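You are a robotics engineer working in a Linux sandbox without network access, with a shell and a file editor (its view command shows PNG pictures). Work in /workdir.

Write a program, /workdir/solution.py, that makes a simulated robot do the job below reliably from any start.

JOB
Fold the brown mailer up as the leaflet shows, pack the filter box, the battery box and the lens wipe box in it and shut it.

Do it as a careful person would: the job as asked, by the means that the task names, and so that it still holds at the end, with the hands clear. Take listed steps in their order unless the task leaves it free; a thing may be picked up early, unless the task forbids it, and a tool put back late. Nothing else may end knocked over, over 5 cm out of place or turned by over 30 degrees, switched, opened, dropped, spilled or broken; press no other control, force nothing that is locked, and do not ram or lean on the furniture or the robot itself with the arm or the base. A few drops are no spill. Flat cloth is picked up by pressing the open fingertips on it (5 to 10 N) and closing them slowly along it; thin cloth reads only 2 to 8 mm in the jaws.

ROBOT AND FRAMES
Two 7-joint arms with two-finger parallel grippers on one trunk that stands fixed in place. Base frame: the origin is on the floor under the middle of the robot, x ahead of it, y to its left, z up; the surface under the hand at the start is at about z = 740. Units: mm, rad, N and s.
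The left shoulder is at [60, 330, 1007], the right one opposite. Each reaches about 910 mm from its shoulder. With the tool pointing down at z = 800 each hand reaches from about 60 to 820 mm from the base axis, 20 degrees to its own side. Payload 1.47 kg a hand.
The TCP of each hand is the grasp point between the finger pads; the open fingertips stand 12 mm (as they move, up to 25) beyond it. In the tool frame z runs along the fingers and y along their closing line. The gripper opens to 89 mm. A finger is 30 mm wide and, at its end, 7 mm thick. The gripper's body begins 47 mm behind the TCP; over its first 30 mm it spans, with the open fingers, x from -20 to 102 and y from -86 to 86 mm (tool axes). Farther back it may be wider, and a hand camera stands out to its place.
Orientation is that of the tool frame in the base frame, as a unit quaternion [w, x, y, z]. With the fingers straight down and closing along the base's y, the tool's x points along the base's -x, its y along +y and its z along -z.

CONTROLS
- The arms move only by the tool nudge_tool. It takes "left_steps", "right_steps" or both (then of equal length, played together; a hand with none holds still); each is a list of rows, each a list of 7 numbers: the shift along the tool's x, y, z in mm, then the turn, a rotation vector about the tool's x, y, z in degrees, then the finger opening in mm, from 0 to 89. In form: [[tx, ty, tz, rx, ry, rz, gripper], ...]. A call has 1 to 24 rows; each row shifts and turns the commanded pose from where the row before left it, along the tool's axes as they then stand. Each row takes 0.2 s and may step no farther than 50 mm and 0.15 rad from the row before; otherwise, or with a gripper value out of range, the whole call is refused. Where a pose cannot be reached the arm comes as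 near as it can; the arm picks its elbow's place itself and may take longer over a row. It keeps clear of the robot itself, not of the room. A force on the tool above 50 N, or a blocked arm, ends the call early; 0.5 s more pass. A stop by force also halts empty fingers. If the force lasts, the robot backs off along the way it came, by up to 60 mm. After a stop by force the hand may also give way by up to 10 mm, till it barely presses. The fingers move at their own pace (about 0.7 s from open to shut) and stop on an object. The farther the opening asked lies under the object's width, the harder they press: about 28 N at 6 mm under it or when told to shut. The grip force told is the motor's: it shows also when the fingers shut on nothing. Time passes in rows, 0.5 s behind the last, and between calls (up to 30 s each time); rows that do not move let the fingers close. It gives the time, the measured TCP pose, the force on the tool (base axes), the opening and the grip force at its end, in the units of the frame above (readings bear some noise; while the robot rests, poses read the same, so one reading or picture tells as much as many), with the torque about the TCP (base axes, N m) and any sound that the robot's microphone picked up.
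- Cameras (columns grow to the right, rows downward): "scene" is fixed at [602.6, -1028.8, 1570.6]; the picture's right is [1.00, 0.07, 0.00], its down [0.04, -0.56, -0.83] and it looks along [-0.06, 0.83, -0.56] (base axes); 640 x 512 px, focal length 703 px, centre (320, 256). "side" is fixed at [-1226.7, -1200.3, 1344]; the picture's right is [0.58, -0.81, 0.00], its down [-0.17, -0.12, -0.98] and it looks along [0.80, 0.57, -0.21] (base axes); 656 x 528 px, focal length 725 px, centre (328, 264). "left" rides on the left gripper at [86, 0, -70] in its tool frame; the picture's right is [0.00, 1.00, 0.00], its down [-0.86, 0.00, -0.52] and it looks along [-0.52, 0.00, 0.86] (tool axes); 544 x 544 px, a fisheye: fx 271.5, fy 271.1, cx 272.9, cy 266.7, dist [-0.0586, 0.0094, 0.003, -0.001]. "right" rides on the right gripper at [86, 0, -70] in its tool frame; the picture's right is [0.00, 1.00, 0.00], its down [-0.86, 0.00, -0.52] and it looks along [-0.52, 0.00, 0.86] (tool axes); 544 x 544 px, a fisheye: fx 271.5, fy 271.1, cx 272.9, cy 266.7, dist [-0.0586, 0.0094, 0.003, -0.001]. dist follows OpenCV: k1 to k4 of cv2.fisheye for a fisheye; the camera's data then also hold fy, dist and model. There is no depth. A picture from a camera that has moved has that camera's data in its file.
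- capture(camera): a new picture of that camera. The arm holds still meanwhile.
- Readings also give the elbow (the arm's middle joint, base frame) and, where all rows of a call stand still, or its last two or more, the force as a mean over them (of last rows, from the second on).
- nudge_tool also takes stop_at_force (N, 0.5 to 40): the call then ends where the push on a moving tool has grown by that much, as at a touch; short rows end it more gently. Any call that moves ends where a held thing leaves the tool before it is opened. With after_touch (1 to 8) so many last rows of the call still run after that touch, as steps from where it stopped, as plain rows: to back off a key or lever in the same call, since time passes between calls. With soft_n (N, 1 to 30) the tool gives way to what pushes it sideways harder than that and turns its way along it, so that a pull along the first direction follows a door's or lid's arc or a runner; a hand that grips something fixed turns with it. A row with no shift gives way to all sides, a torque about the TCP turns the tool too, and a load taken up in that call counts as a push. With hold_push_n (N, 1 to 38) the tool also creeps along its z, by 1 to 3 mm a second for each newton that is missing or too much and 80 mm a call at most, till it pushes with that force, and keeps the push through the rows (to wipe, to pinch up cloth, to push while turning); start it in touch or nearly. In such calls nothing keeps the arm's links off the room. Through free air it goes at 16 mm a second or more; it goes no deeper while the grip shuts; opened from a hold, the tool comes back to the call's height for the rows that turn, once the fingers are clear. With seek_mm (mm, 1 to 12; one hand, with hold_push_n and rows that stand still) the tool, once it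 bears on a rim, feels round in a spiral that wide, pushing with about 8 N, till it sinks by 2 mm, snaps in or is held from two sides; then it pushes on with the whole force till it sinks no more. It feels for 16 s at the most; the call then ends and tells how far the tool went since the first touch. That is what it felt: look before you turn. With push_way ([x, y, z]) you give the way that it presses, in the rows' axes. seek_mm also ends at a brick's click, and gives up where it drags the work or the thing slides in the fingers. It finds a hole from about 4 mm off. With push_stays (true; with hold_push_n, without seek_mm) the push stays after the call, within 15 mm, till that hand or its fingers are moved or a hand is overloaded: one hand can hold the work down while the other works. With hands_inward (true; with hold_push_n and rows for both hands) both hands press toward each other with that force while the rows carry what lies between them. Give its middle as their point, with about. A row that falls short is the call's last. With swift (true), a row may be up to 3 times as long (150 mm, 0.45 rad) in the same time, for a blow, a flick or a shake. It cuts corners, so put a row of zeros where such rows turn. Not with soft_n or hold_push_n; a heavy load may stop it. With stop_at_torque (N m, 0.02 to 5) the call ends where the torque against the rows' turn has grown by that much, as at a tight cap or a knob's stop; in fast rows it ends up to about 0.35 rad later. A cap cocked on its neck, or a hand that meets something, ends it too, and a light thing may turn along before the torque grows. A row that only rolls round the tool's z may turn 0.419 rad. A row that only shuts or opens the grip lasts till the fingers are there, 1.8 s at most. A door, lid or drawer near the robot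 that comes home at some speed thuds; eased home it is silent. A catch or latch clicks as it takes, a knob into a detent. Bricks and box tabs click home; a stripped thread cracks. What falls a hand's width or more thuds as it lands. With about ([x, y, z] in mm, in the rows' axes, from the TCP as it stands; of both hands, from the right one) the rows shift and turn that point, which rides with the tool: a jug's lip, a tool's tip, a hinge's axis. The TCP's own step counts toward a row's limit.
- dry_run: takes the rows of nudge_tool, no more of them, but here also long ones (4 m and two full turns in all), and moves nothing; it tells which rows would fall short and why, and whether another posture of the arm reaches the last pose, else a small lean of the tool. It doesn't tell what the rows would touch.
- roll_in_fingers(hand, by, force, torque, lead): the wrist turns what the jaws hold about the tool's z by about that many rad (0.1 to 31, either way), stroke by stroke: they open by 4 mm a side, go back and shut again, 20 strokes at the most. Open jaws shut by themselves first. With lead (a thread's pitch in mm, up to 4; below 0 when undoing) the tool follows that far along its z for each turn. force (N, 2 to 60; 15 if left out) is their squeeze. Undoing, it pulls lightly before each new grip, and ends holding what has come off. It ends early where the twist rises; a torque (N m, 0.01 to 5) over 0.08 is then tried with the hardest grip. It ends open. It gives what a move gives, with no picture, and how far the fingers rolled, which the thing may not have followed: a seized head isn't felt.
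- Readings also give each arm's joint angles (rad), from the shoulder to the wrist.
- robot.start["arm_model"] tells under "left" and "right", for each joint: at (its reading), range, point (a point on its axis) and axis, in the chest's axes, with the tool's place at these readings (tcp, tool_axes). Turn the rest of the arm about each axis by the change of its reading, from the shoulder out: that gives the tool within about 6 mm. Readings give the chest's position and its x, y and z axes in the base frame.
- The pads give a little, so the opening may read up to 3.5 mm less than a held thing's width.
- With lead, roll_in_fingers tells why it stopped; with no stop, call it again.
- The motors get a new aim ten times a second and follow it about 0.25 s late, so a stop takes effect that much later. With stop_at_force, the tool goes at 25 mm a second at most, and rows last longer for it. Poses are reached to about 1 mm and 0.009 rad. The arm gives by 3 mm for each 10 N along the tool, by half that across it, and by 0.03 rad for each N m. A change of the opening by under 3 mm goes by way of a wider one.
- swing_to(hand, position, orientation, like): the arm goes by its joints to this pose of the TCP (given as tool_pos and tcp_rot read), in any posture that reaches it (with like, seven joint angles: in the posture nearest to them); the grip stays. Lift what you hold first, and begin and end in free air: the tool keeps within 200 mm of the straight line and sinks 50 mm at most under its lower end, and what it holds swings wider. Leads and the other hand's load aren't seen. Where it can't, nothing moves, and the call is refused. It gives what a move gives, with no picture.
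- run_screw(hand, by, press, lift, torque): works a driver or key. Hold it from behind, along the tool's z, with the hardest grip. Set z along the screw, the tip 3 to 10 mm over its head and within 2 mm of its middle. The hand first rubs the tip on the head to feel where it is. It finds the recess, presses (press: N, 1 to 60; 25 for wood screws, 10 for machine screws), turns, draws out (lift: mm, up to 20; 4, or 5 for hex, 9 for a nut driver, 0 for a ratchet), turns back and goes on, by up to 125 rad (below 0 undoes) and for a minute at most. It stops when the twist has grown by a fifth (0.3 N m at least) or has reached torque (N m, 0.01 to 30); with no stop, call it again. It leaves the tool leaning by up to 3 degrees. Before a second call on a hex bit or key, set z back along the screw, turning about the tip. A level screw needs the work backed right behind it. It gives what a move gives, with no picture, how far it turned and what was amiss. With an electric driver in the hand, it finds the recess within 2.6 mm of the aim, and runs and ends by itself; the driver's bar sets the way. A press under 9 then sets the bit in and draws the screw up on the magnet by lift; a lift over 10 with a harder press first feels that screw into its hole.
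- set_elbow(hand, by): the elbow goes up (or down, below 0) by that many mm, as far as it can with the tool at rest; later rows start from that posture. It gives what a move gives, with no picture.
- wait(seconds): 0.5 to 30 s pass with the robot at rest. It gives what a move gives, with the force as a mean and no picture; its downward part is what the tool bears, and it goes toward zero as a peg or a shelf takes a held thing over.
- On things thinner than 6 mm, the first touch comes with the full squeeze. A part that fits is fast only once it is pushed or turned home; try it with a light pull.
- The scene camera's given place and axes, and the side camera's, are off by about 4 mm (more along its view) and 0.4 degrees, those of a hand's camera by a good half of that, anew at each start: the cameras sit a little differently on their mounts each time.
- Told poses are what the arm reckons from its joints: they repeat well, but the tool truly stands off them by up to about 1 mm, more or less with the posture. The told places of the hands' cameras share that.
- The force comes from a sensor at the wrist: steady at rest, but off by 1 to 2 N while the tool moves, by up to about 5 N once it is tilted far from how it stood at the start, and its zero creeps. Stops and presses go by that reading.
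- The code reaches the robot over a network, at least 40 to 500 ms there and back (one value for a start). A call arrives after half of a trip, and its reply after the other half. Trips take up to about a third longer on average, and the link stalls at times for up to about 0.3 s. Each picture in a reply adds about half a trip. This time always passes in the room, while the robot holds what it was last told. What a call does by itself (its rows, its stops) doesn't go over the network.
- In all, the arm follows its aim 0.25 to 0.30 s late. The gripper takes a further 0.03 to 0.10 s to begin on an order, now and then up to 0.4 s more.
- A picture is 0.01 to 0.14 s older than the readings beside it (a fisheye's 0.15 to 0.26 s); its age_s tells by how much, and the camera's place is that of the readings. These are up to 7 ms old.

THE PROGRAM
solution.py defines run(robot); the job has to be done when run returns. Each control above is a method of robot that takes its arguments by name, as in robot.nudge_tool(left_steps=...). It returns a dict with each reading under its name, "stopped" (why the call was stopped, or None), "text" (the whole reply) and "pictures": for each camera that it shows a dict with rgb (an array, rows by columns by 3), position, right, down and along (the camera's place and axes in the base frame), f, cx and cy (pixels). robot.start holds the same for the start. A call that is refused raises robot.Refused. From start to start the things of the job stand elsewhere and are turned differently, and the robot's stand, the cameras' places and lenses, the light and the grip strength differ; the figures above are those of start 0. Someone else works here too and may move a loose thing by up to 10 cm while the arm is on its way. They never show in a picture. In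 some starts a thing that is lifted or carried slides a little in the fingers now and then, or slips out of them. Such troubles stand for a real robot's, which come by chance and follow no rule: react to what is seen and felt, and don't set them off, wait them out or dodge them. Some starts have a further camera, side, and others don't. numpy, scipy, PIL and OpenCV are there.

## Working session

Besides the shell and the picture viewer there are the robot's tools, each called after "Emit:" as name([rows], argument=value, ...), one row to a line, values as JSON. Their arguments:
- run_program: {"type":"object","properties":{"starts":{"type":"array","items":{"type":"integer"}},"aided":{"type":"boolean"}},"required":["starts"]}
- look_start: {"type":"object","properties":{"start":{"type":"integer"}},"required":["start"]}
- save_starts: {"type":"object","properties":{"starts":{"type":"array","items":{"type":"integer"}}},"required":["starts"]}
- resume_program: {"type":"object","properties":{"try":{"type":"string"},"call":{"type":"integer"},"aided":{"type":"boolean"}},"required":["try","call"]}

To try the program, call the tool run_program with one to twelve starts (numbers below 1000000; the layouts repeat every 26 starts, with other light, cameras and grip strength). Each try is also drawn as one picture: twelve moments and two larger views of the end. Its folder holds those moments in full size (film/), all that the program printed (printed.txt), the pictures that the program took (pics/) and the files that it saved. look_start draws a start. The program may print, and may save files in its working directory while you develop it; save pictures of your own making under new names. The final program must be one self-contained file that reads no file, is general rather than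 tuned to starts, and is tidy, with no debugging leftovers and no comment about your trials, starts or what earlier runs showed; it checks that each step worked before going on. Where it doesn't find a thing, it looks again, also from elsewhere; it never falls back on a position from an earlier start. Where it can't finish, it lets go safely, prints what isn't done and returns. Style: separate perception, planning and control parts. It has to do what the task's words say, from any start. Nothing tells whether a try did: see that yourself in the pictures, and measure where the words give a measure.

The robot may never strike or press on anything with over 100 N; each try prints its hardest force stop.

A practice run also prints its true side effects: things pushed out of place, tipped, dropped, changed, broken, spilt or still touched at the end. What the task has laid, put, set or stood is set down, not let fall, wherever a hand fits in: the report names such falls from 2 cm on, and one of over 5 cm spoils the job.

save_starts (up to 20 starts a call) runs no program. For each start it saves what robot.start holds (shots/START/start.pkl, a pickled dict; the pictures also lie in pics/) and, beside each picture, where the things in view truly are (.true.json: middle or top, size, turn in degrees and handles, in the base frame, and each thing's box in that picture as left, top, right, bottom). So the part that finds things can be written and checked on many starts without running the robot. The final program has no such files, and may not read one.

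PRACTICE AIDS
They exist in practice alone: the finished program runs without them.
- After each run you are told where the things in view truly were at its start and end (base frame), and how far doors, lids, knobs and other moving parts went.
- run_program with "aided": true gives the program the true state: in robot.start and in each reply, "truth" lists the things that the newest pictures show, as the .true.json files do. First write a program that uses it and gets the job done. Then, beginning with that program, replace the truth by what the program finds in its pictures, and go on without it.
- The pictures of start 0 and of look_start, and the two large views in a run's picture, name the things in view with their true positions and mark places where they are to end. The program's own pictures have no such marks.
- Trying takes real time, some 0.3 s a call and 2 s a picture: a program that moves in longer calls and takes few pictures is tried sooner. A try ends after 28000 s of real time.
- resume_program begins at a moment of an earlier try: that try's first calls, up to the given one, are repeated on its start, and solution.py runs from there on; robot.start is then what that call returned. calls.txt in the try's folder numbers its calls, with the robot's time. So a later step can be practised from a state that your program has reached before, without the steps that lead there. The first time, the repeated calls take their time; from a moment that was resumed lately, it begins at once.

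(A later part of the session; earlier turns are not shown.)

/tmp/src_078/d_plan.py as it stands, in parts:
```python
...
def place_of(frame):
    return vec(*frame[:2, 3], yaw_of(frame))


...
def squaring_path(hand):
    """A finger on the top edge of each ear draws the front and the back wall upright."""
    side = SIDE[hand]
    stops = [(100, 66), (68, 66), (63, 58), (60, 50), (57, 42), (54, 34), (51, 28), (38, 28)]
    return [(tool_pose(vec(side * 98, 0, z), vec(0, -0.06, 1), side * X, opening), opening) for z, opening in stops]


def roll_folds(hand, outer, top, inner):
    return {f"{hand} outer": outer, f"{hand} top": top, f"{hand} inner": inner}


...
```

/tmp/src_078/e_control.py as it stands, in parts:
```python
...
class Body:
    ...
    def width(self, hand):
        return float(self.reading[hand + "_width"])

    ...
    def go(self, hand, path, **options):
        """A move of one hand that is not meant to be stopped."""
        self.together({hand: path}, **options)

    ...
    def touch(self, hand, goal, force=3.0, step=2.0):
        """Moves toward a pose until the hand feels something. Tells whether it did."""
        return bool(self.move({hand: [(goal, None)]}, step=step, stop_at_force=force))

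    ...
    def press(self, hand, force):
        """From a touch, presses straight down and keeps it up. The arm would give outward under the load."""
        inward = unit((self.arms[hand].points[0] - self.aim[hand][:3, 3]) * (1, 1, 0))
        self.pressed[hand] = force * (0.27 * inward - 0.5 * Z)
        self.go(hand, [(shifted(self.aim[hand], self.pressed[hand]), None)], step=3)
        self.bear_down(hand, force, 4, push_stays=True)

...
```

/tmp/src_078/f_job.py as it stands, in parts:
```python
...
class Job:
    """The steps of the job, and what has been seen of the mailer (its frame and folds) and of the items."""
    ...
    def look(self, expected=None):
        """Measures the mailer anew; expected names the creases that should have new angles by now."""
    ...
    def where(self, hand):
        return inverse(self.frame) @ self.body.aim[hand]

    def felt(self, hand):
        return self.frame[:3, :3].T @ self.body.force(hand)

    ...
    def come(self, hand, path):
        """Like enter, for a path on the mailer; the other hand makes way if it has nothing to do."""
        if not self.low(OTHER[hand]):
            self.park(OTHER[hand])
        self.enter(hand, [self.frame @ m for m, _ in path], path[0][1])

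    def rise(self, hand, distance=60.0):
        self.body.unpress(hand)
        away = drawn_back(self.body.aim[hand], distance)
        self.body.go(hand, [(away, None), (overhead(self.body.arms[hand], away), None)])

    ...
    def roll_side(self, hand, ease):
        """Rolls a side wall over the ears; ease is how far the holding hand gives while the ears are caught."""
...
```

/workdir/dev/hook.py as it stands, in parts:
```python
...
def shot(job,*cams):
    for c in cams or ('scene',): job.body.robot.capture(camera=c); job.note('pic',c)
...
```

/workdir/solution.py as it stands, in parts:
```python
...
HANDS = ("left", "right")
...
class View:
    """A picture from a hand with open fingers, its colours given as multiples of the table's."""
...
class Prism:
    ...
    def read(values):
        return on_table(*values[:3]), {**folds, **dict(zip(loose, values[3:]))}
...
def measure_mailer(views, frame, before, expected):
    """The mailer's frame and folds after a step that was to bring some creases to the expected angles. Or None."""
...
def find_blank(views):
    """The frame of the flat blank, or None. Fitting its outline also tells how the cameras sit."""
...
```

View /workdir/runs/078_start126/film.png

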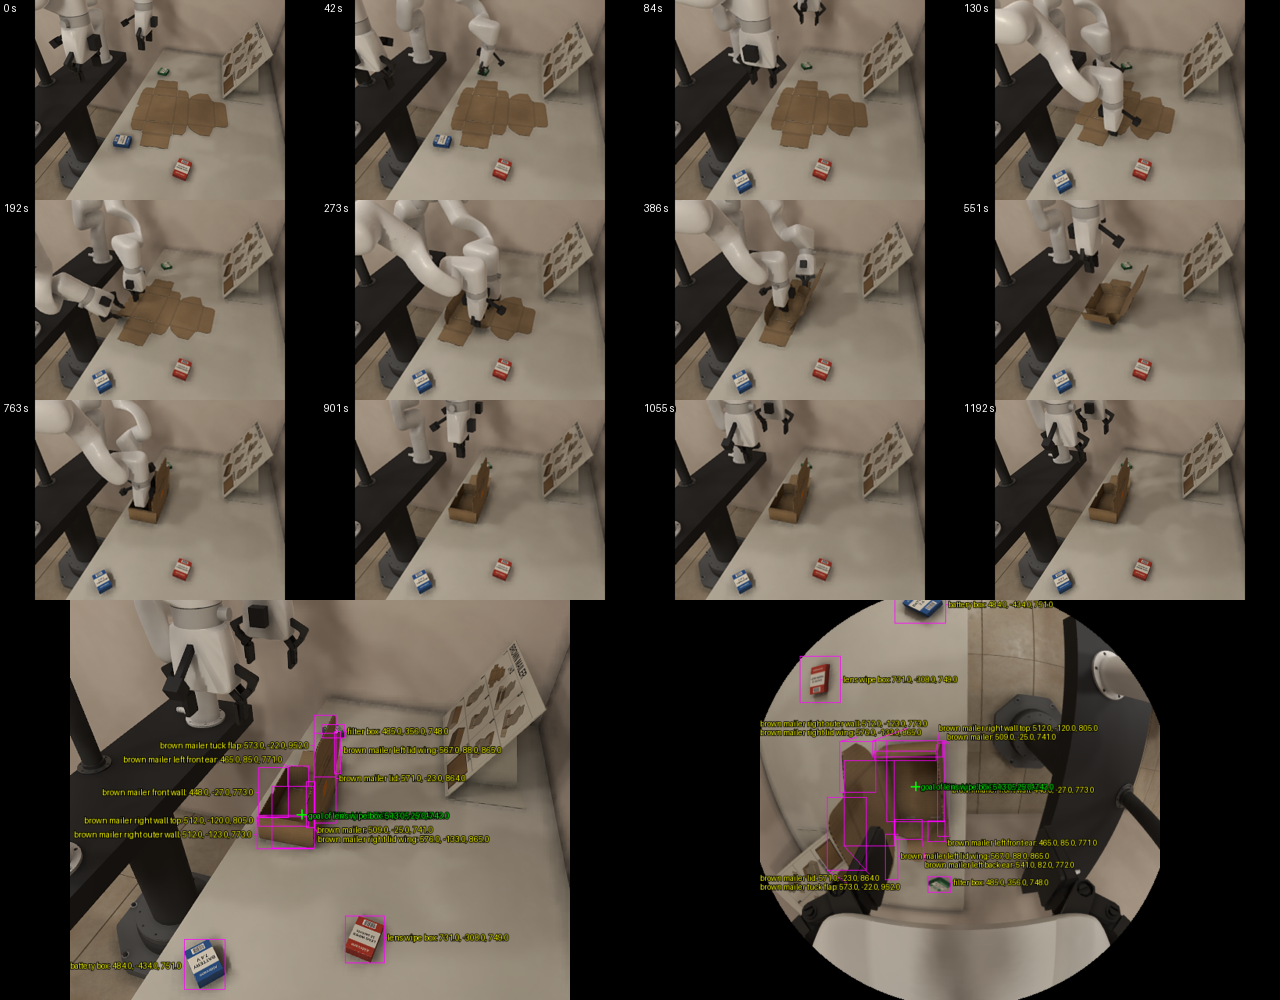

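```bash
cd /workdir; python3 - <<'EOF'
import cv2,numpy as np
d='runs/078_start126/pics/'
names=['240_left','271_left','315_left','316_right','406_left','407_right']
ims=[cv2.imread(d+n+'.png') for n in names]
for im,n in zip(ims,names): cv2.putText(im,n,(5,20),0,0.6,(0,255,255),1)
cv2.imwrite('pics/a.png',np.vstack([np.hstack(ims[:3]),np.hstack(ims[3:])]))
EOF
cat dev/state.py; sed -n 60,100p dev/hook.py; cat src/e_control.py; grep -n "def roll_path" -A48 src/d_plan.py
```

```text
"""state.py RUN CALL -> prints a restore() for experiments, with what the job knew after that call"""
import pickle,sys,numpy as np
f=open(f'/workdir/runs/{sys.argv[1]}/pics.pkl','rb'); ps=[]
while True:
    try: ps.append(pickle.load(f))
    except EOFError: break
p=next((p for p in ps if p['call']>int(sys.argv[2])),ps[-1])
print(f'''
def restore(robot):
    job=Job(robot)
    job.frame=np.array({np.round(p['frame'],6).tolist()})
    job.folds={ {k:round(float(v),1) for k,v in p['folds'].items()} }
    job.errors={{h:np.array(e) for h,e in { {h:np.round(e,3).tolist() for h,e in p['err'].items()} }.items()}}
    return job
''')
        if t['name']==name:
            p=carry(inverse(job.frame),t['centre']); return '%s %.0f,%.0f,%.0f y%.0f t%.0f'%(name[:3],*p,wrap(t['yaw']-yaw_of(job.frame),180),t['tilt'] or 0)
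    return name[:3]+' unseen'
_li=Job.look_inside
def _inside(self,name):
    r=_li(self,name); _p('      TRUE',rel(self,name)); return r
Job.look_inside=_inside
# ---------------------------------------------------------------------------
# Control
# ---------------------------------------------------------------------------

SLIPPED = "left the tool"


class Body:
    """The two arms: their readings, and moves given as tool poses in the base frame."""

    def __init__(self, robot):
        self.robot = robot
        self.reading = robot.start
        self.clicks = 0
        self.pressed = {}
        self.arms = {hand: Arm(robot.start, hand) for hand in HANDS}
        self.aim = {hand: self.pose(hand) for hand in HANDS}
        self.opening = {hand: min(OPEN, self.width(hand)) for hand in HANDS}

    def pose(self, hand):
        w, x, y, z = self.reading[hand + "_tcp_rot"]
        return pose(self.reading[hand + "_tool_pos"], Rotation.from_quat([x, y, z, w]).as_matrix())

    def joints(self, hand):
        return np.array(self.reading[hand + "_joint angles"], float)

    def force(self, hand):
        return np.array(self.reading[hand + "_force"], float)

    def width(self, hand):
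        return float(self.reading[hand + "_width"])

    def holding(self, hand):
        """Whether the fingers have stopped on something thicker than card."""
        return self.width(hand) > max(14.0, self.opening[hand] + 2.0)

    def picture(self, hand):
        return self.robot.capture(camera=hand)["pictures"][hand]

    def call(self, control, **arguments):
        """Calls one of the robot's controls, keeps its readings and counts the clicks that it heard."""
        try:
            self.reading = getattr(self.robot, control)(**arguments)
        except self.robot.Refused as refusal:
            self.aim = {hand: self.pose(hand) for hand in HANDS}
            raise Trouble(f"{control} was refused: {refusal}") from None
        self.clicks += str(self.reading.get("heard") or "").count("click")

    def wait(self, seconds):
        self.call("wait", seconds=seconds)

    def rows(self, paths, step, turn):
        """Cuts the paths (hand: [(pose, opening), ...]) into rows that are played together."""
        rows = {hand: [] for hand in paths}
        for stops in zip(*paths.values()):
            gaps = [apart(self.aim[hand], goal) for hand, (goal, _) in zip(paths, stops)]
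            count = max(1, math.ceil(max(max(d / step, a / turn) for d, a in gaps) - 1e-6))
            for hand, (goal, opening) in zip(paths, stops):
                begin = self.aim[hand]
                if opening is not None:
                    self.opening[hand] = float(min(OPEN, max(0.0, opening)))
                for i in range(1, count + 1):
                    now = blend(begin, goal, i / count)
                    change = inverse(self.aim[hand]) @ now
                    rows[hand].append([*map(float, change[:3, 3]),
                                       *map(float, np.degrees(rotvec(change[:3, :3]))), self.opening[hand]])
                    self.aim[hand] = now
        return rows

    def move(self, paths, step=40.0, turn=8.0, **options):
        """Plays the paths. Returns why the move was stopped, or None."""
        rows = self.rows(paths, step, turn)
        count = len(next(iter(rows.values())))
        size = math.ceil(count / math.ceil(count / 24))
        for first in range(0, count, size):
            steps = {hand + "_steps": rows[hand][first:first + size] for hand in rows}
            self.call("nudge_tool", **steps, **options)
            if self.reading["stopped"]:
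                break
        if self.reading["stopped"] or "hold_push_n" in options:
            for hand in paths:
                self.aim[hand] = self.pose(hand)
        return self.reading["stopped"]

    def go(self, hand, path, **options):
        """A move of one hand that is not meant to be stopped."""
        self.together({hand: path}, **options)

    def together(self, paths, **options):
        stopped = self.move(paths, **options)
        if stopped:
            raise Trouble(f"a move was stopped: {stopped}")

    def work(self, hand, path, **options):
        """A move in which card may come and go between the fingers."""
        for stop in path:
            for _ in range(4):
                stopped = self.move({hand: [stop]}, **options)
                if not stopped:
                    break
                if SLIPPED not in stopped:
                    raise Trouble(f"a move was stopped: {stopped}")

    def touch(self, hand, goal, force=3.0, step=2.0):
        """Moves toward a pose until the hand feels something. Tells whether it did."""
        return bool(self.move({hand: [(goal, None)]}, step=step, stop_at_force=force))

    def grip(self, hand, opening):
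        self.work(hand, [(self.aim[hand], opening)])

    def pinch(self, *hands):
        """Shuts the fingers on card by stages, for a snap would jerk the whole mailer."""
        self.together({hand: [(self.aim[hand], opening) for opening in (30, 20, 12, 6, 0)] for hand in hands})

    def settle(self, hand):
        """Lets the tool give way until it sits square on what it grips."""
        self.move({hand: [(self.aim[hand], None)] * 10}, soft_n=3)
        self.aim[hand] = self.pose(hand)

    def load(self, hand, force, free, floor):
        """Steps straight down until the tool bears this much more than when free, or gets as low as floor."""
        for _ in range(24):
            push = self.force(hand) - free
            if push[2] > force - 1.5 or self.pose(hand)[2, 3] < floor:
                break
            step = 0.35 * push * (1, 1, 0) - min(4.0, 0.5 * (force - push[2])) * Z
            self.work(hand, [(shifted(self.aim[hand], step), None)], step=2)
            self.note("load", self.width(hand), self.force(hand) - free, self.pose(hand)[2, 3] - 740)

    def press(self, hand, force):
        """From a touch, presses straight down and keeps it up. The arm would give outward under the load."""
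        inward = unit((self.arms[hand].points[0] - self.aim[hand][:3, 3]) * (1, 1, 0))
        self.pressed[hand] = force * (0.27 * inward - 0.5 * Z)
        self.go(hand, [(shifted(self.aim[hand], self.pressed[hand]), None)], step=3)
        self.bear_down(hand, force, 4, push_stays=True)

    def unpress(self, hand):
        if hand in self.pressed:
            self.work(hand, [(shifted(self.aim[hand], -self.pressed.pop(hand)), None)], step=3)

    def bear_down(self, hand, force, rows, **options):
        self.move({hand: [(self.aim[hand], None)] * rows}, hold_push_n=force,
                  push_way=[float(v) for v in -self.aim[hand][2, :3]], **options)

    def swing(self, hand, goal, joints):
        """Takes a hand through free air to a pose, in the posture of these joint angles."""
        if joints is None:
            raise Trouble(f"the {hand} arm does not reach so far")
        turn = np.roll(Rotation.from_matrix(goal[:3, :3]).as_quat(), 1)
        self.call("swing_to", hand=hand, position=goal[:3, 3].tolist(), orientation=turn.tolist(), like=joints.tolist())
        self.aim[hand] = self.pose(hand)
        if self.reading["stopped"]:
            raise Trouble(f"a swing was stopped: {self.reading['stopped']}")

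    def stand(self, hand, goal):
        """Swings a hand to a pose in free air, unless it is there."""
        distance, angle = apart(self.aim[hand], goal)
        if distance > 25 or angle > 10:
            self.swing(hand, goal, best_posture(self.arms[hand], self.joints(hand), [goal])[0])

    def stand_both(self, goals):
        """Stands both hands, in the order in which they are not in each other's way."""
        first, second = sorted(HANDS, key=lambda hand: SIDE[hand] * (goals[hand][1, 3] - self.aim[hand][1, 3]))
        try:
            self.stand(first, goals[first])
        except Trouble:
            first, second = second, first
            self.stand(first, goals[first])
        self.stand(second, goals[second])

    def open_wide(self, hands):
        hands = [hand for hand in hands if self.width(hand) < OPEN - 5]
        if hands:
            self.move({hand: [(self.aim[hand], OPEN)] for hand in hands})


347:def roll_path(hand, folds):
348-    """One finger pushes the inner wall over, the other backs the outer wall, and they close on both."""
349-    if folds[f"{hand} top"] + folds[f"{hand} inner"] < 65:
350-        over = [(228, 288, 135, 0), (228, 288, 85, 0), (150, 210, 85, 0), (100, 160, 88, 10), (62, 125, 86, 20),
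351-                (55, 125, 73), (55.5, 120, 65), (57, 110, 58)]
352-    else:
353-        over = [(110, 175, 140, 15, 30), (110, 175, 100, 15, 30), (105, 165, 76, 15, 32), (80, 130, 74, 20, 26),
354-                (60, 107, 72, 25, 20), (56, 103, 64, 30, 10), (57, 102, 58, 30, 3)]
355-    over += [(60, 101, 51), (64, 100, 45)]
356-    down = [(68, 100, 40), (72, 100, 35), (76, 100, 30), (80, 100, 26), (85, 100, 24), (90, 100, 23)]
357-    return [straddle(hand, *stop) for stop in over], [straddle(hand, *stop) for stop in down]
358-
359-
360-def unroll_path(hand):
361-    """Lets a wall that has not locked spring open until it leaves the fingers."""
362-    stops = [(80, 102, 25), (68, 102, 40), (60, 104, 51), (55, 112, 58), (50, 125, 68), (48, 137, 86)]
363-    return [straddle(hand, *stop) for stop in stops]
364-
365-
366-def wall_hold(wall):
367-    """The shut fingers on the front or the back wall while that lies flat."""
368-    return resting(tool_pose(vec(-20, END[wall] * (FLOOR_Y + 22), CARD), Z, -X))
369-
370-
371-def floor_hold(hand):
372-    """The shut fingers on the floor, out of the way of the other hand's work."""
373-    side = SIDE[hand]
374-    return resting(tool_pose(vec(side * 34, -9, CARD), vec(side * sin(5), -0.03, 1), -Y))
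375-
376-
377-def rim_hold(hand):
378-    """The shut fingers on the back part of a side wall, leaning away from the lid."""
379-    side = SIDE[hand]
380-    return tool_pose(vec(side * 108.2, 36, RIM - 2.7), vec(side * sin(18), 0, cos(18)), side * X)
381-
382-
383-# The lid's angle at which the side walls keep the wings in.
384-HANDOVER = 46.0
385-
386-
387-def lid_folds(lid, **more):
388-    return {"front": 90, "back": 90, "lid": lid, **more}
389-
390-
391-def wing_grasp(hand, lid, wing, opening=0.0):
392-    """A hand on its side's wing of the lid, from above."""
393-    side, name = SIDE[hand], f"{hand} wing"
394-    flat = tool_pose(vec(side * (WING_X + 30), LID_Y + 85, MID), vec(side * sin(13), cos(13), 0), -side * X, opening)
395-    return panel_pose(name, {**lid_folds(lid), name: wing}) @ flat, opening
```

View /workdir/pics/a.png

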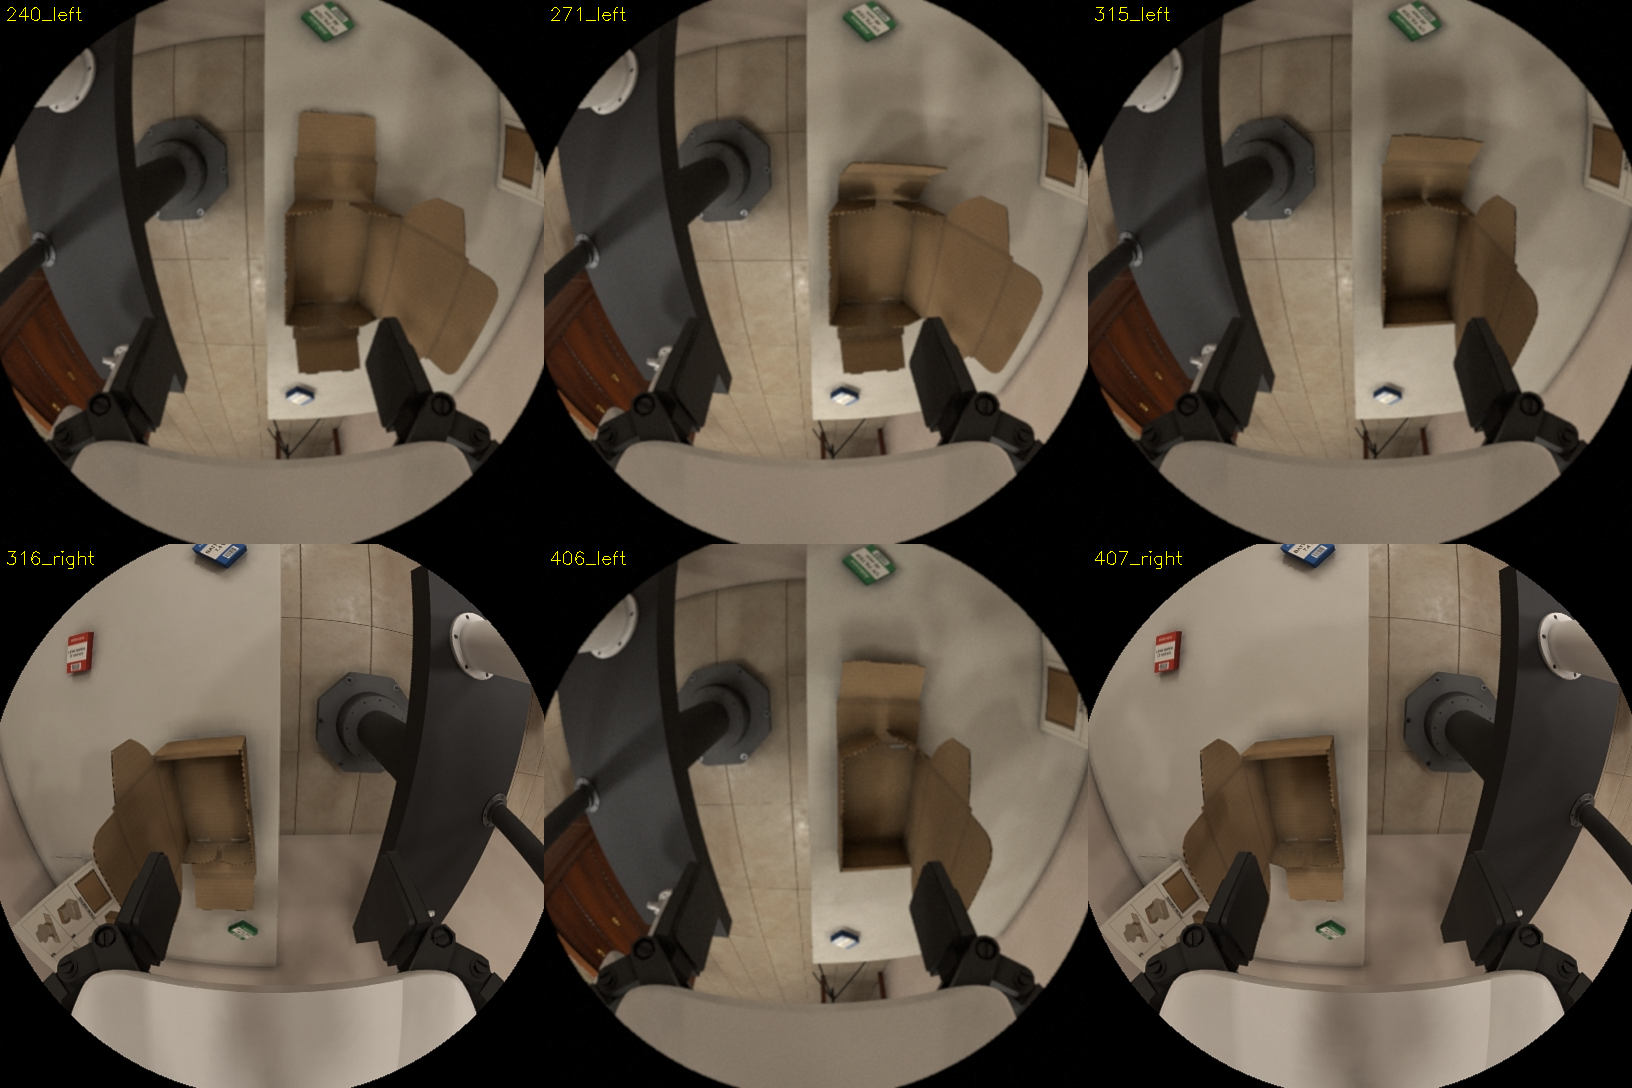

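```bash
cd /workdir; cat runs/078_start126/pics/271_left.json; cat > dev/offline.py <<'EOF'
"""offline.py RUN: follows a clean run's looks from its saved pictures"""
import json,sys,glob,os
exec(open('/workdir/solution.py').read().split('import pickle as _pickle')[0])
np.set_printoptions(suppress=True,precision=1,linewidth=200)
def load(p):
    j=json.load(open(p[:-4]+'.json')); j['rgb']=cv2.imread(p)[...,::-1]; return j
run='/workdir/runs/'+sys.argv[1]
files=[f for f in sorted(glob.glob(run+'/pics/*.png')) if not os.path.basename(f).startswith('000')]
errors={h:np.zeros(6) for h in HANDS}
def view(n):
    f=[f for f in files if os.path.basename(f).startswith('%03d'%n)][0]
    return View(load(f),errors[f[:-4].split('_')[-1]])
EOF
cat > /tmp/t.py <<'EOF'
exec(open('/workdir/dev/offline.py').read())
frame=find_blank([view(n) for n in (77,78,82,83)]); print(place_of(frame),errors)
folds={}
steps=[(118,{'front':78,'right front ear':12}),(153,{'back':78,'right back ear':12,'lid':0}),(181,{'left front ear':82,'left back ear':82}),(209,{'right front ear':82,'right back ear':82}),
 (240,roll_folds('right',44,2,26)),(271,roll_folds('left',44,2,26)),(315,{'front':88,'back':88,'right front ear':90,'right back ear':90,**roll_folds('right',90,90,90)}),
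 (406,{'front':88,'back':88,'left front ear':90,'left back ear':90,**roll_folds('left',90,90,90)})]
for n,e in steps:
    r=measure_mailer([view(n),view(n+1)],frame,folds,e)
    if r: frame,folds=r
    print(n,r is not None,place_of(frame),{k:round(v) for k,v in folds.items()})
    if n in (271,315): print('job.frame=np.array(%s)'%np.round(frame,6).tolist(),'job.folds=%s'%{k:round(float(v),1) for k,v in folds.items()},'job.errors=%s'%{h:np.round(e,3).tolist() for h,e in errors.items()},sep='\n')
EOF
python3 /tmp/t.py 078_start126; sed -n 196,232p runs/078_start126/calls.txt | tr '\n' ';'; grep -n "def squaring_path" -A22 src/d_plan.py; grep -n "def ear_path" -A22 src/d_plan.py;  grep -n "def side_path" -A18 src/d_plan.py; grep -n "def straddle" -A16 src/d_plan.py
```

```text
{"position": [408.7, 186.4, 1131.9], "right": [1.0, -0.0023, 0.0023], "down": [-0.0031, -0.8573, 0.5148], "along": [0.0009, -0.5148, -0.8573], "f": 271.5, "cx": 272.9, "cy": 266.7, "fy": 271.1, "dist": [-0.0586, 0.0094, 0.003, -0.001], "model": "fisheye", "age_s": 0.23}[510.5 -19.6 -91.5] {'left': array([-1.3,  1.2, -2.7, -0.1, -0.4,  0.2]), 'right': array([-0.7, -0.7, -3. ,  0.2,  0. ,  0.1])}
118 True [512.4 -19.7 -92. ] {'front': 80, 'right front ear': 15}
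153 True [507.9 -23.8 -88.3] {'front': 80, 'right front ear': 14, 'back': 76, 'right back ear': 17, 'lid': 1}
181 True [508.2 -24.1 -88.3] {'front': 77, 'right front ear': 13, 'back': 71, 'right back ear': 15, 'lid': -1, 'left front ear': 83, 'left back ear': 83}
209 True [508.1 -24.2 -88.2] {'front': 75, 'right front ear': 82, 'back': 67, 'right back ear': 82, 'lid': 0, 'left front ear': 86, 'left back ear': 83}
240 True [508.1 -24.3 -88.4] {'front': 75, 'right front ear': 81, 'back': 67, 'right back ear': 82, 'lid': -1, 'left front ear': 87, 'left back ear': 84, 'right outer': 42, 'right top': 4, 'right inner': 25}
271 True [508.5 -24.2 -88.2] {'front': 75, 'right front ear': 81, 'back': 67, 'right back ear': 83, 'lid': -1, 'left front ear': 88, 'left back ear': 85, 'right outer': 43, 'right top': 4, 'right inner': 24, 'left outer': 43, 'left top': 2, 'left inner': 25}
job.frame=np.array([[0.03191, 0.999491, 0.0, 508.534153], [-0.999491, 0.03191, 0.0, -24.227919], [0.0, 0.0, 1.0, 740.0], [0.0, 0.0, 0.0, 1.0]])
job.folds={'front': 74.9, 'right front ear': 81.1, 'back': 66.9, 'right back ear': 82.5, 'lid': -0.9, 'left front ear': 87.9, 'left back ear': 84.8, 'right outer': 42.7, 'right top': 3.9, 'right inner': 23.9, 'left outer': 43.2, 'left top': 2.0, 'left inner': 24.8}
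job.errors={'left': [-1.328, 1.166, -2.666, -0.078, -0.404, 0.198], 'right': [-0.706, -0.706, -2.978, 0.189, 0.039, 0.086]}
315 True [508.9 -23.9 -87.6] {'front': 90, 'right front ear': 90, 'back': 91, 'right back ear': 90, 'lid': -1, 'left front ear': 88, 'left back ear': 86, 'right outer': 89, 'right top': 90, 'right inner': 90, 'left outer': 26, 'left top': 1, 'left inner': 25}
job.frame=np.array([[0.041424, 0.999142, 0.0, 508.889342], [-0.999142, 0.041424, 0.0, -23.878985], [0.0, 0.0, 1.0, 740.0], [0.0, 0.0, 0.0, 1.0]])
job.folds={'front': 90.4, 'right front ear': 90.0, 'back': 90.6, 'right back ear': 90.0, 'lid': -1.1, 'left front ear': 87.9, 'left back ear': 86.0, 'right outer': 89.1, 'right top': 89.8, 'right inner': 90.0, 'left outer': 26.4, 'left top': 1.0, 'left inner': 25.2}
job.errors={'left': [-1.328, 1.166, -2.666, -0.078, -0.404, 0.198], 'right': [-0.706, -0.706, -2.978, 0.189, 0.039, 0.086]}
406 True [509.4 -23.3 -87.6] {'front': 90, 'right front ear': 90, 'back': 91, 'right back ear': 90, 'lid': 0, 'left front ear': 90, 'left back ear': 91, 'right outer': 89, 'right top': 89, 'right inner': 90, 'left outer': 5, 'left top': -24, 'left inner': 60}
196 554.4 s swing_to;197 555.9 s nudge_tool;198 556.0 s capture;199 556.3 s capture;200 561.9 s swing_to;201 568.3 s swing_to;202 570.8 s nudge_tool;203 572.5 s nudge_tool;204 574.2 s nudge_tool;205 575.7 s nudge_tool;206 578.9 s swing_to;207 580.8 s nudge_tool;208 582.1 s nudge_tool;209 584.1 s nudge_tool;210 586.0 s nudge_tool;211 586.9 s nudge_tool;212 587.8 s nudge_tool;213 592.7 s nudge_tool;214 594.8 s nudge_tool;215 599.1 s nudge_tool;216 601.6 s nudge_tool;217 604.9 s nudge_tool;218 608.6 s wait;219 610.5 s nudge_tool;220 612.3 s nudge_tool;221 614.3 s nudge_tool;222 616.0 s nudge_tool;223 618.5 s nudge_tool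;224 624.9 s swing_to;225 627.9 s swing_to;226 629.4 s nudge_tool;227 629.5 s capture;228 629.8 s capture;229 635.6 s swing_to;230 637.2 s swing_to;231 639.4 s nudge_tool;232 647.1 s nudge_tool;309:def squaring_path(hand):
310-    """A finger on the top edge of each ear draws the front and the back wall upright."""
311-    side = SIDE[hand]
312-    stops = [(100, 66), (68, 66), (63, 58), (60, 50), (57, 42), (54, 34), (51, 28), (38, 28)]
313-    return [(tool_pose(vec(side * 98, 0, z), vec(0, -0.06, 1), side * X, opening), opening) for z, opening in stops]
314-
315-
316-def roll_folds(hand, outer, top, inner):
317-    return {f"{hand} outer": outer, f"{hand} top": top, f"{hand} inner": inner}
318-
319-
320-def inner_grasp(hand, outer, inner, opening=0.0, depth=OVERLAP):
321-    """A hand on the free edge of its side's inner wall."""
322-    side = SIDE[hand]
323-    flat = tool_pose(vec(side * (INNER_END - depth), 0, MID), side * X, Y, opening)
324-    return panel_pose(f"{hand} inner", roll_folds(hand, outer, 8, inner)) @ flat, opening
325-
326-
327-def side_path(hand):
328-    """Stands an outer wall up by its inner wall, which has risen into the fingers as they took it."""
329-    up = [(15, 54), (30, 41), (45, 28), (60, 16), (72, 7), (82, 0)]
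330-    return ([inner_grasp(hand, *angles, depth=OVERLAP + 7) for angles in stops] for stops in (up, [(65, 14), (48, 28)]))
331-
299:def ear_path(hand, wall):
300-    """Sweeps an ear inward with the shut fingers, low down and from under the lid's wing."""
301-    mirror = vec(SIDE[hand], END[wall], 1)
302-    inward = -0.25 if wall == "back" else -0.05
303-    stops = [((146, 92), (0.75, 0.3)), ((146, 60), (0.8, 0.1)), ((133, 40), (0.75, 0.6 * inward)),
304-             ((113, 29), (0.55, inward)), ((94, 29), (0.3, inward)), ((80, 41), (0.2, inward))]
305-    path = [(tool_pose(mirror * (*tip, 20), mirror * (*lean, 1), mirror * X), 0.0) for tip, lean in stops]
306-    return [(drawn_back(path[0][0], 70), 0.0)] + path, path[-2:-5:-1]
307-
308-
309-def squaring_path(hand):
310-    """A finger on the top edge of each ear draws the front and the back wall upright."""
311-    side = SIDE[hand]
312-    stops = [(100, 66), (68, 66), (63, 58), (60, 50), (57, 42), (54, 34), (51, 28), (38, 28)]
313-    return [(tool_pose(vec(side * 98, 0, z), vec(0, -0.06, 1), side * X, opening), opening) for z, opening in stops]
314-
315-
316-def roll_folds(hand, outer, top, inner):
317-    return {f"{hand} outer": outer, f"{hand} top": top, f"{hand} inner": inner}
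318-
319-
320-def inner_grasp(hand, outer, inner, opening=0.0, depth=OVERLAP):
321-    """A hand on the free edge of its side's inner wall."""
327:def side_path(hand):
328-    """Stands an outer wall up by its inner wall, which has risen into the fingers as they took it."""
329-    up = [(15, 54), (30, 41), (45, 28), (60, 16), (72, 7), (82, 0)]
330-    return ([inner_grasp(hand, *angles, depth=OVERLAP + 7) for angles in stops] for stops in (up, [(65, 14), (48, 28)]))
331-
332-
333-# The TCP's height when the palm of a straddling hand is just over the wall.
334-PALM_DOWN = 44.0
335-
336-
337-def straddle(hand, inner, outer, height, tilt=30.0, drop=0.0):
338-    """The tool over a side wall: its pads this far out, the inner one this high and the outer one lower by drop.
339-
340-    It leans to the front, so that its palm can press on the wall."""
341-    side, opening = SIDE[hand], math.hypot(outer - inner, drop)
342-    tip = vec(side * (inner + outer) / 2, 12, height - drop / 2 + 15 * sin(tilt))
343-    back = cos(tilt) * vec(side * drop, 0, outer - inner) / opening - sin(tilt) * Y
344-    return tool_pose(tip, back, -Y, opening), opening
345-
337:def straddle(hand, inner, outer, height, tilt=30.0, drop=0.0):
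338-    """The tool over a side wall: its pads this far out, the inner one this high and the outer one lower by drop.
339-
340-    It leans to the front, so that its palm can press on the wall."""
341-    side, opening = SIDE[hand], math.hypot(outer - inner, drop)
342-    tip = vec(side * (inner + outer) / 2, 12, height - drop / 2 + 15 * sin(tilt))
343-    back = cos(tilt) * vec(side * drop, 0, outer - inner) / opening - sin(tilt) * Y
344-    return tool_pose(tip, back, -Y, opening), opening
345-
346-
347-def roll_path(hand, folds):
348-    """One finger pushes the inner wall over, the other backs the outer wall, and they close on both."""
349-    if folds[f"{hand} top"] + folds[f"{hand} inner"] < 65:
350-        over = [(228, 288, 135, 0), (228, 288, 85, 0), (150, 210, 85, 0), (100, 160, 88, 10), (62, 125, 86, 20),
351-                (55, 125, 73), (55.5, 120, 65), (57, 110, 58)]
352-    else:
353-        over = [(110, 175, 140, 15, 30), (110, 175, 100, 15, 30), (105, 165, 76, 15, 32), (80, 130, 74, 20, 26),
```

```bash
cd /workdir; cat dev/build.sh; cat dev/x0.py; cat > dev/x7.py <<'EOF'

def restore(robot):
    job=Job(robot)
    job.frame=np.array([[0.03191, 0.999491, 0.0, 508.534153], [-0.999491, 0.03191, 0.0, -24.227919], [0.0, 0.0, 1.0, 740.0], [0.0, 0.0, 0.0, 1.0]])
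    job.folds={'front': 74.9, 'right front ear': 81.1, 'back': 66.9, 'right back ear': 82.5, 'lid': -0.9, 'left front ear': 87.9, 'left back ear': 84.8, 'right outer': 42.7, 'right top': 3.9, 'right inner': 23.9, 'left outer': 43.2, 'left top': 2.0, 'left inner': 24.8}
    job.errors={h:np.array(e) for h,e in {'left': [-1.328, 1.166, -2.666, -0.078, -0.404, 0.198], 'right': [-0.706, -0.706, -2.978, 0.189, 0.039, 0.086]}.items()}
    return job
def run(robot):
    job=restore(robot)
    job.look()
    hand='left'; path=squaring_path(hand)
    job.come(hand,path)
    job.go(hand,path[:1]); job.note('a',job.felt(hand)); shot(job,'left')
    job.go(hand,path[1:2]); job.note('b',job.felt(hand)); shot(job,'left')
    for k in range(2,7):
        job.go(hand,path[k:k+1],step=1.5); job.note('sq',k,job.body.width(hand),job.felt(hand)); shot(job,'left')
    job.body.touch(hand, job.frame @ path[-1][0], 4.0); job.note('t',job.where(hand)[:3,3]); 
    job.body.press(hand,12.0); shot(job,'left','right','scene')
    job.roll_side('right',7.0); shot(job,'left')
    job.rise('left'); job.look({'front':88,'back':88,'right front ear':90,'right back ear':90,**roll_folds('right',90,90,90)})
EOF
dev/build.sh x7
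```

```text
#!/bin/bash
# build.sh [experiment]  -> solution.py   (no argument: the clean program, notes stripped)
cd /workdir
if [ -z "$1" ]; then cat src/[a-z]_*.py | grep -v "self\.note(" > solution.py; else cat src/[a-z]_*.py dev/hook.py dev/$1.py > solution.py; fi
python3 -c "compile(open('/workdir/solution.py').read(),'s','exec')"
```

Emit:
resume_program(try="078_start126", call=228, aided=true)

```text
start 126: the program ran to its end; ended at 722 s after 59 calls; force stops 0; side effects: none; picture: runs/079_start126/film.png
truly, at the start (base frame, mm): brown mailer middle [568.0, -14.0, 741.0], turned -82.0 degrees; filter box middle [486.0, 288.0, 748.0], turned 83.0 degrees; brown mailer inside top [572.0, -14.0, 743.0], turned -82.0 degrees; battery box middle [477.0, -259.0, 751.0], turned -82.0 degrees; lens wipe box middle [731.0, -308.0, 749.0], turned 173.0 degrees; brown mailer left front ear middle [459.0, 93.0, 741.0], turned to -0.0 degrees (shut 90.0, open 0.0); brown mailer left outer wall middle [549.0, 114.0, 741.0], turned to 0.0 degrees (shut 90.0, open 0.0); brown mailer left wall top middle [544.0, 149.0, 741.0], turned to 0.0 degrees (shut 90.0, open 0.0); brown mailer left inner wall middle [539.0, 183.0, 741.0], turned to 0.0 degrees (shut 90.0, open 0.0); brown mailer front wall middle [476.0, -28.0, 741.0], turned to 0.0 degrees (shut 90.0, open 0.0); brown mailer left back ear middle [641.0, 120.0, 741.0], turned to 0.0 degrees (shut 90.0, open 0.0); brown mailer right front ear middle [495.0, -149.0, 741.0], turned to -0.0 degrees (shut 90.0, open 0.0); brown mailer back wall middle [660.0, -1.0, 741.0], turned to -0.0 degrees (shut 90.0, open 0.0); brown mailer right inner wall middle [597.0, -211.0, 741.0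], turned to 0.0 degrees (shut 90.0, open 0.0); brown mailer right wall top middle [592.0, -177.0, 741.0], turned to 0.0 degrees (shut 90.0, open 0.0); brown mailer right outer wall middle [587.0, -143.0, 741.0], turned to 0.0 degrees (shut 90.0, open 0.0)
truly, at the end (base frame, mm): brown mailer middle [508.0, -25.0, 741.0], turned -88.0 degrees; filter box middle [485.0, 356.0, 748.0], turned 129.0 degrees; brown mailer inside top [512.0, -25.0, 743.0], turned -88.0 degrees; battery box middle [484.0, -434.0, 751.0], turned -130.0 degrees; lens wipe box middle [731.0, -308.0, 749.0], turned 173.0 degrees; brown mailer tuck flap middle [570.0, -22.0, 952.0], turned to -0.0 degrees (shut 90.0, open 0.0); brown mailer left lid wing middle [565.0, 88.0, 865.0], turned to 0.1 degrees (shut 90.0, open 0.0); brown mailer right lid wing middle [573.0, -133.0, 865.0], turned to 0.2 degrees (shut 90.0, open 0.0); brown mailer right wall top middle [511.0, -120.0, 805.0], turned to 90.0 degrees (shut 90.0, open 0.0); brown mailer lid middle [569.0, -22.0, 864.0], turned to -0.4 degrees (shut 90.0, open 0.0); brown mailer left inner wall middle [501.0, 154.0, 798.0], turned to 26.1 degrees (shut 90.0, open 0.0); brown mailer left front ear middle [469.0, 73.0, 772.0], turned to 81.7 degrees (shut 90.0, open 0.0); brown mailer right front ear middle [476.0, -121.0, 772.0], turned to 89.5 degrees (shut 90.0, open 0.0); brown mailer left wall top middle [502.0, 133.0, 771.0], turned to 1.2 degrees (shut 90.0, open 0.0); brown mailer right outer wall middle [511.0, -123.0, 773.0], turned to 89.6 degrees (shut 90.0, open 0.0); brown mailer right inner wall middle [511.0, -116.0, 773.0], turned to 89.3 degrees (shut 90.0, open 0.0)
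truly, parts that move: brown mailer left front ear turns from 90 (shut) to 0 (open) degrees: -0 at the start, -2.1 to 141.9 on the way, 81.7 at the end; brown mailer left outer wall turns from 90 (shut) to 0 (open) degrees: 0 at the start, 0 to 81.7 on the way, 26.6 at the end; brown mailer left wall top turns from 90 (shut) to 0 (open) degrees: 0 at the start, -2.5 to 12.7 on the way, 1.2 at the end; brown mailer left inner wall turns from 90 (shut) to 0 (open) degrees: 0 at the start, 0 to 54.7 on the way, 26.1 at the end; brown mailer front wall turns from 90 (shut) to 0 (open) degrees: 0 at the start, 0 to 136 on the way, 88.9 at the end; brown mailer left back ear turns from 90 (shut) to 0 (open) degrees: 0 at the start, -1.2 to 145.4 on the way, 84.1 at the end; brown mailer right front ear turns from 90 (shut) to 0 (open) degrees: -0 at the start, -0.5 to 145.5 on the way, 89.5 at the end; brown mailer back wall turns from 90 (shut) to 0 (open) degrees: -0 at the start, -0.1 to 136.3 on the way, 90.1 at the end
```

```bash
cd /workdir; cut -c1-200 runs/079_start126/log.txt | grep -v load; ls runs/079_start126/pics | grep png | tr '\n' ' '; echo; for r in 076_start100 076_start103 077_start113 077_start116; do echo == $r; grep -E "square|touched|held|over|eased|look" runs/$r/log.txt | grep -A9 square | cut -c1-170; done
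```

```text
629.8 #2 look | Lfe=82 Lin=26 Lout=43 Ltop=1 Rfe=84 Rin=26 Rout=43 Rtop=1 bat=484,-434,751_y-130 fil=485,356,748_y129 len=731,-308,749_y173 ~=508,-25,741_y-88
      seen [508.7 -24.1 -88.1] f=75 Rfe=81 b=67 Rbe=82 lid=-1 Lfe=89 Lbe=85 Rout=42 Rtop=4 Rin=24 Lout=43 Ltop=4 Lin=23
636.1 #3 enter left 0.1 | Lbe=83 b=66 f=74
640.9 #5 a [-0.2 -0.1 -0.9] |
640.9 #6 pic left |
642.2 #7 b [-0.  -0.3 -0.8] |
642.2 #8 pic left |
643.8 #9 sq 2 58.0 [-0.6  0.6  2.1] | f=75
643.8 #10 pic left | f=76
649.9 #11 sq 3 50.0 [-0.7 -0.5  3.9] | Lbe=84 Lfe=83 b=70 f=80
649.9 #12 pic left | Lfe=82
651.3 #13 sq 4 40.8 [ 0.3 -0.3  4.1] | b=75 f=83
651.3 #14 pic left |
652.6 #15 sq 5 34.0 [-0.8 -0.4  4.5] | Lout=41 b=79 f=87
652.6 #16 pic left |
654.0 #17 sq 6 28.0 [-0.8 -0.9  5.8] | Lfe=83 Lout=37 b=82 f=88
654.0 #18 pic left |
655.6 #19 t [-97.6  -1.   79.5] | Lout=33
658.4 #22 pic left | Lbe=83 Lout=26 Rfe=85 b=88 f=90 ~=508,-25,742_y-88
658.4 #23 pic right | Lout=25 ~=508,-25,741_y-88
658.4 #24 pic scene | Rfe=86
658.4 #24 enter right 0.8 |
672.0 #28 over [-0.2  0.2  2.4] | Lbe=84 Lout=17 Rbe=90 Rfe=90 Rin=119 Rout=90 Rtop=9
673.5 #29 eased [1.1 0.5 3.9] | Lfe=82 Lout=26
682.6 #36 pinch 9.2 [0.  0.8 2.5] | Rin=123 Rout=91 Rtop=57
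685.3 #37 soft 9.2 [0.8 1.5 1.6] [95.6 -1.  51.9] | Rin=121 Rout=90 Rtop=59
   >> heard: click, click
702.0 #48 pressed 2 [ 2.1 -1.1 41. ] | Rin=89 Rtop=91
708.2 #52 pic left | b=90 f=89 ~=508,-25,742_y-88
721.7 #59 look | Rtop=90 ~=508,-25,741_y-88
      seen [508.6 -23.4 -87.6] f=90 Rfe=90 b=90 Rbe=90 lid=0 Lfe=89 Lbe=87 Rout=89 Rtop=90 Rin=90 Lout=27 Ltop=3 Lin=23
273_right.png 274_left.png 275_right.png 279_left.png 281_left.png 283_left.png 286_left.png 288_left.png 290_left.png 292_left.png 296_left.png 297_right.png 298_scene.png 327_left.png 333_left.png 334_right.png 
== 076_start100
661.0 #250 square 27.6 [-0.6 -0.1  7. ] | Lbe=86 Lfe=86 Lout=40 b=83 f=90
662.4 #251 touched [-96.8  -0.9  78.5] [-0.9 -0.1  2.4] | Lfe=87 Lout=37 Rfe=87 b=84 f=88
665.0 #253 held [-97.9  -3.3  74.6] [ 0.2 -0.9 11. ] | Lbe=84 Lfe=86 Lout=35 Rfe=86 b=88 f=90
677.5 #257 over [0.7 0.2 3.2] | Lbe=86 Lfe=88 Lout=33 Rbe=90 Rfe=90 Rin=116 Rout=90 Rtop=11
678.9 #258 eased [-0.6  0.8  4.6] | Lbe=85 Lfe=85 Lout=34 Rin=118
   >> stopped in row 2 (right hand): the held thing left the tool; the commanded pose is now the measured one
   >> stopped in row 3 (right hand): the held thing left the tool; the commanded pose is now the measured one
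   >> stopped in row 3 (right hand): the held thing left the tool; the commanded pose is now the measured one
   >> stopped in row 2 (right hand): the held thing left the tool; the commanded pose is now the measured one
730.2 #291 look | Rtop=93 ~=514,-26,741_y-88
== 076_start103
626.0 #231 square 24.0 [-0.  -0.4  6.4] | Lfe=86 Lout=41 Rfe=86 b=84 f=90
627.2 #232 touched [-98.   -1.3  79.2] [-0.2  0.2  3.4] | Lout=38 Rfe=85 f=89
629.9 #234 held [-98.3  -3.5  75. ] [-0.1 -0.8 11.1] | Lbe=82 Lout=33 Rfe=87 b=88 f=91 ~=494,-20,742_y-86
642.5 #238 over [-0.2 -0.1  2.6] | Lbe=84 Lfe=88 Lout=30 Rbe=90 Rfe=90 Rin=123 Rout=90 Rtop=11 ~=494,-19,741_y-86
643.9 #239 eased [0.2 0.6 4.5] | Lbe=83 Lfe=85 Lout=33 Rbe=89 Rfe=89 Rin=122 Rout=88 Rtop=10
   >> stopped in row 2 (right hand): the held thing left the tool; the commanded pose is now the measured one
690.7 #268 look | Rtop=86 ~=494,-21,741_y-85
706.2 #272 touched [0.4 0.1 2.7] | ~=494,-23,741_y-85
709.3 #274 held [ 1.4 -0.9 -0.4] [-3.2 -1.1 23.4] |
721.2 #278 over [-0.1  0.   1.2] | Lbe=89 Lfe=89 Lin=122 Lout=86 Ltop=10 f=89
== 077_start113
608.0 #232 square 25.8 [-0.6 -0.6  6.6] | Lfe=86 Lout=41 Rfe=87 b=81 f=90
609.3 #233 touched [-98.3  -1.8  79.2] [ 0.1 -0.3  3.3] | Lbe=85 Lfe=88 Lout=39 Rfe=86 b=82
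611.9 #235 held [-99.3  -4.4  74.7] [ 0.5 -1.2 10.6] | Lbe=84 Rfe=88 b=87 f=91 ~=501,-25,742_y-90
624.3 #239 over [-0.2 -0.6  1.1] | Lfe=89 Lout=31 Rbe=90 Rfe=90 Rin=118 Rout=90 Rtop=10 ~=501,-25,741_y-90
625.7 #240 eased [-0.8  0.3  4. ] | Lbe=83 Lfe=87 Lout=33 Rin=119 Rout=89
672.3 #269 look | ~=500,-27,741_y-90
688.1 #273 touched [ 0.1  0.4 -1. ] | ~=501,-27,741_y-90
691.1 #275 held [ 0.3  0.1 -1.5] [-2.9  0.9 25.3] |
702.9 #279 over [-0.4  0.8  1.5] | Lbe=89 Lfe=89 Lin=120 Lout=88 Ltop=11 Rtop=87
702.9 #279 eased [-1.3 -1.6 24.4] |
== 077_start116
661.7 #232 square 25.9 [-0.5 -0.9  6.4] | Lbe=84 Lfe=88 Rfe=88 b=84 f=91
663.2 #233 touched [-96.9  -1.4  79.2] [-0.  -0.9  3.6] | Rfe=86 f=90
666.2 #235 held [-97.4  -3.   75.2] [ 0.8 -1.3 11.6] | Lout=38 Rfe=88 b=89 f=92 ~=487,-26,742_y-88
679.5 #239 over [-0.8  0.2  2.5] | Lout=34 Rbe=90 Rfe=90 Rin=119 Rout=90 Rtop=10 ~=487,-25,741_y-88
681.0 #240 eased [ 0.4 -0.5  3.5] | Lbe=83 Lfe=86
   >> stopped in row 2 (right hand): the held thing left the tool; the commanded pose is now the measured one
   >> stopped in row 2 (right hand): the held thing left the tool; the commanded pose is now the measured one
733.9 #270 look | Rtop=89
750.6 #274 touched [ 0.1  0.9 -0.7] | b=88
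753.9 #276 held [ 0.2  0.6 -1.7] [-2.2 -0.6 24.9] | ~=487,-26,741_y-87
```

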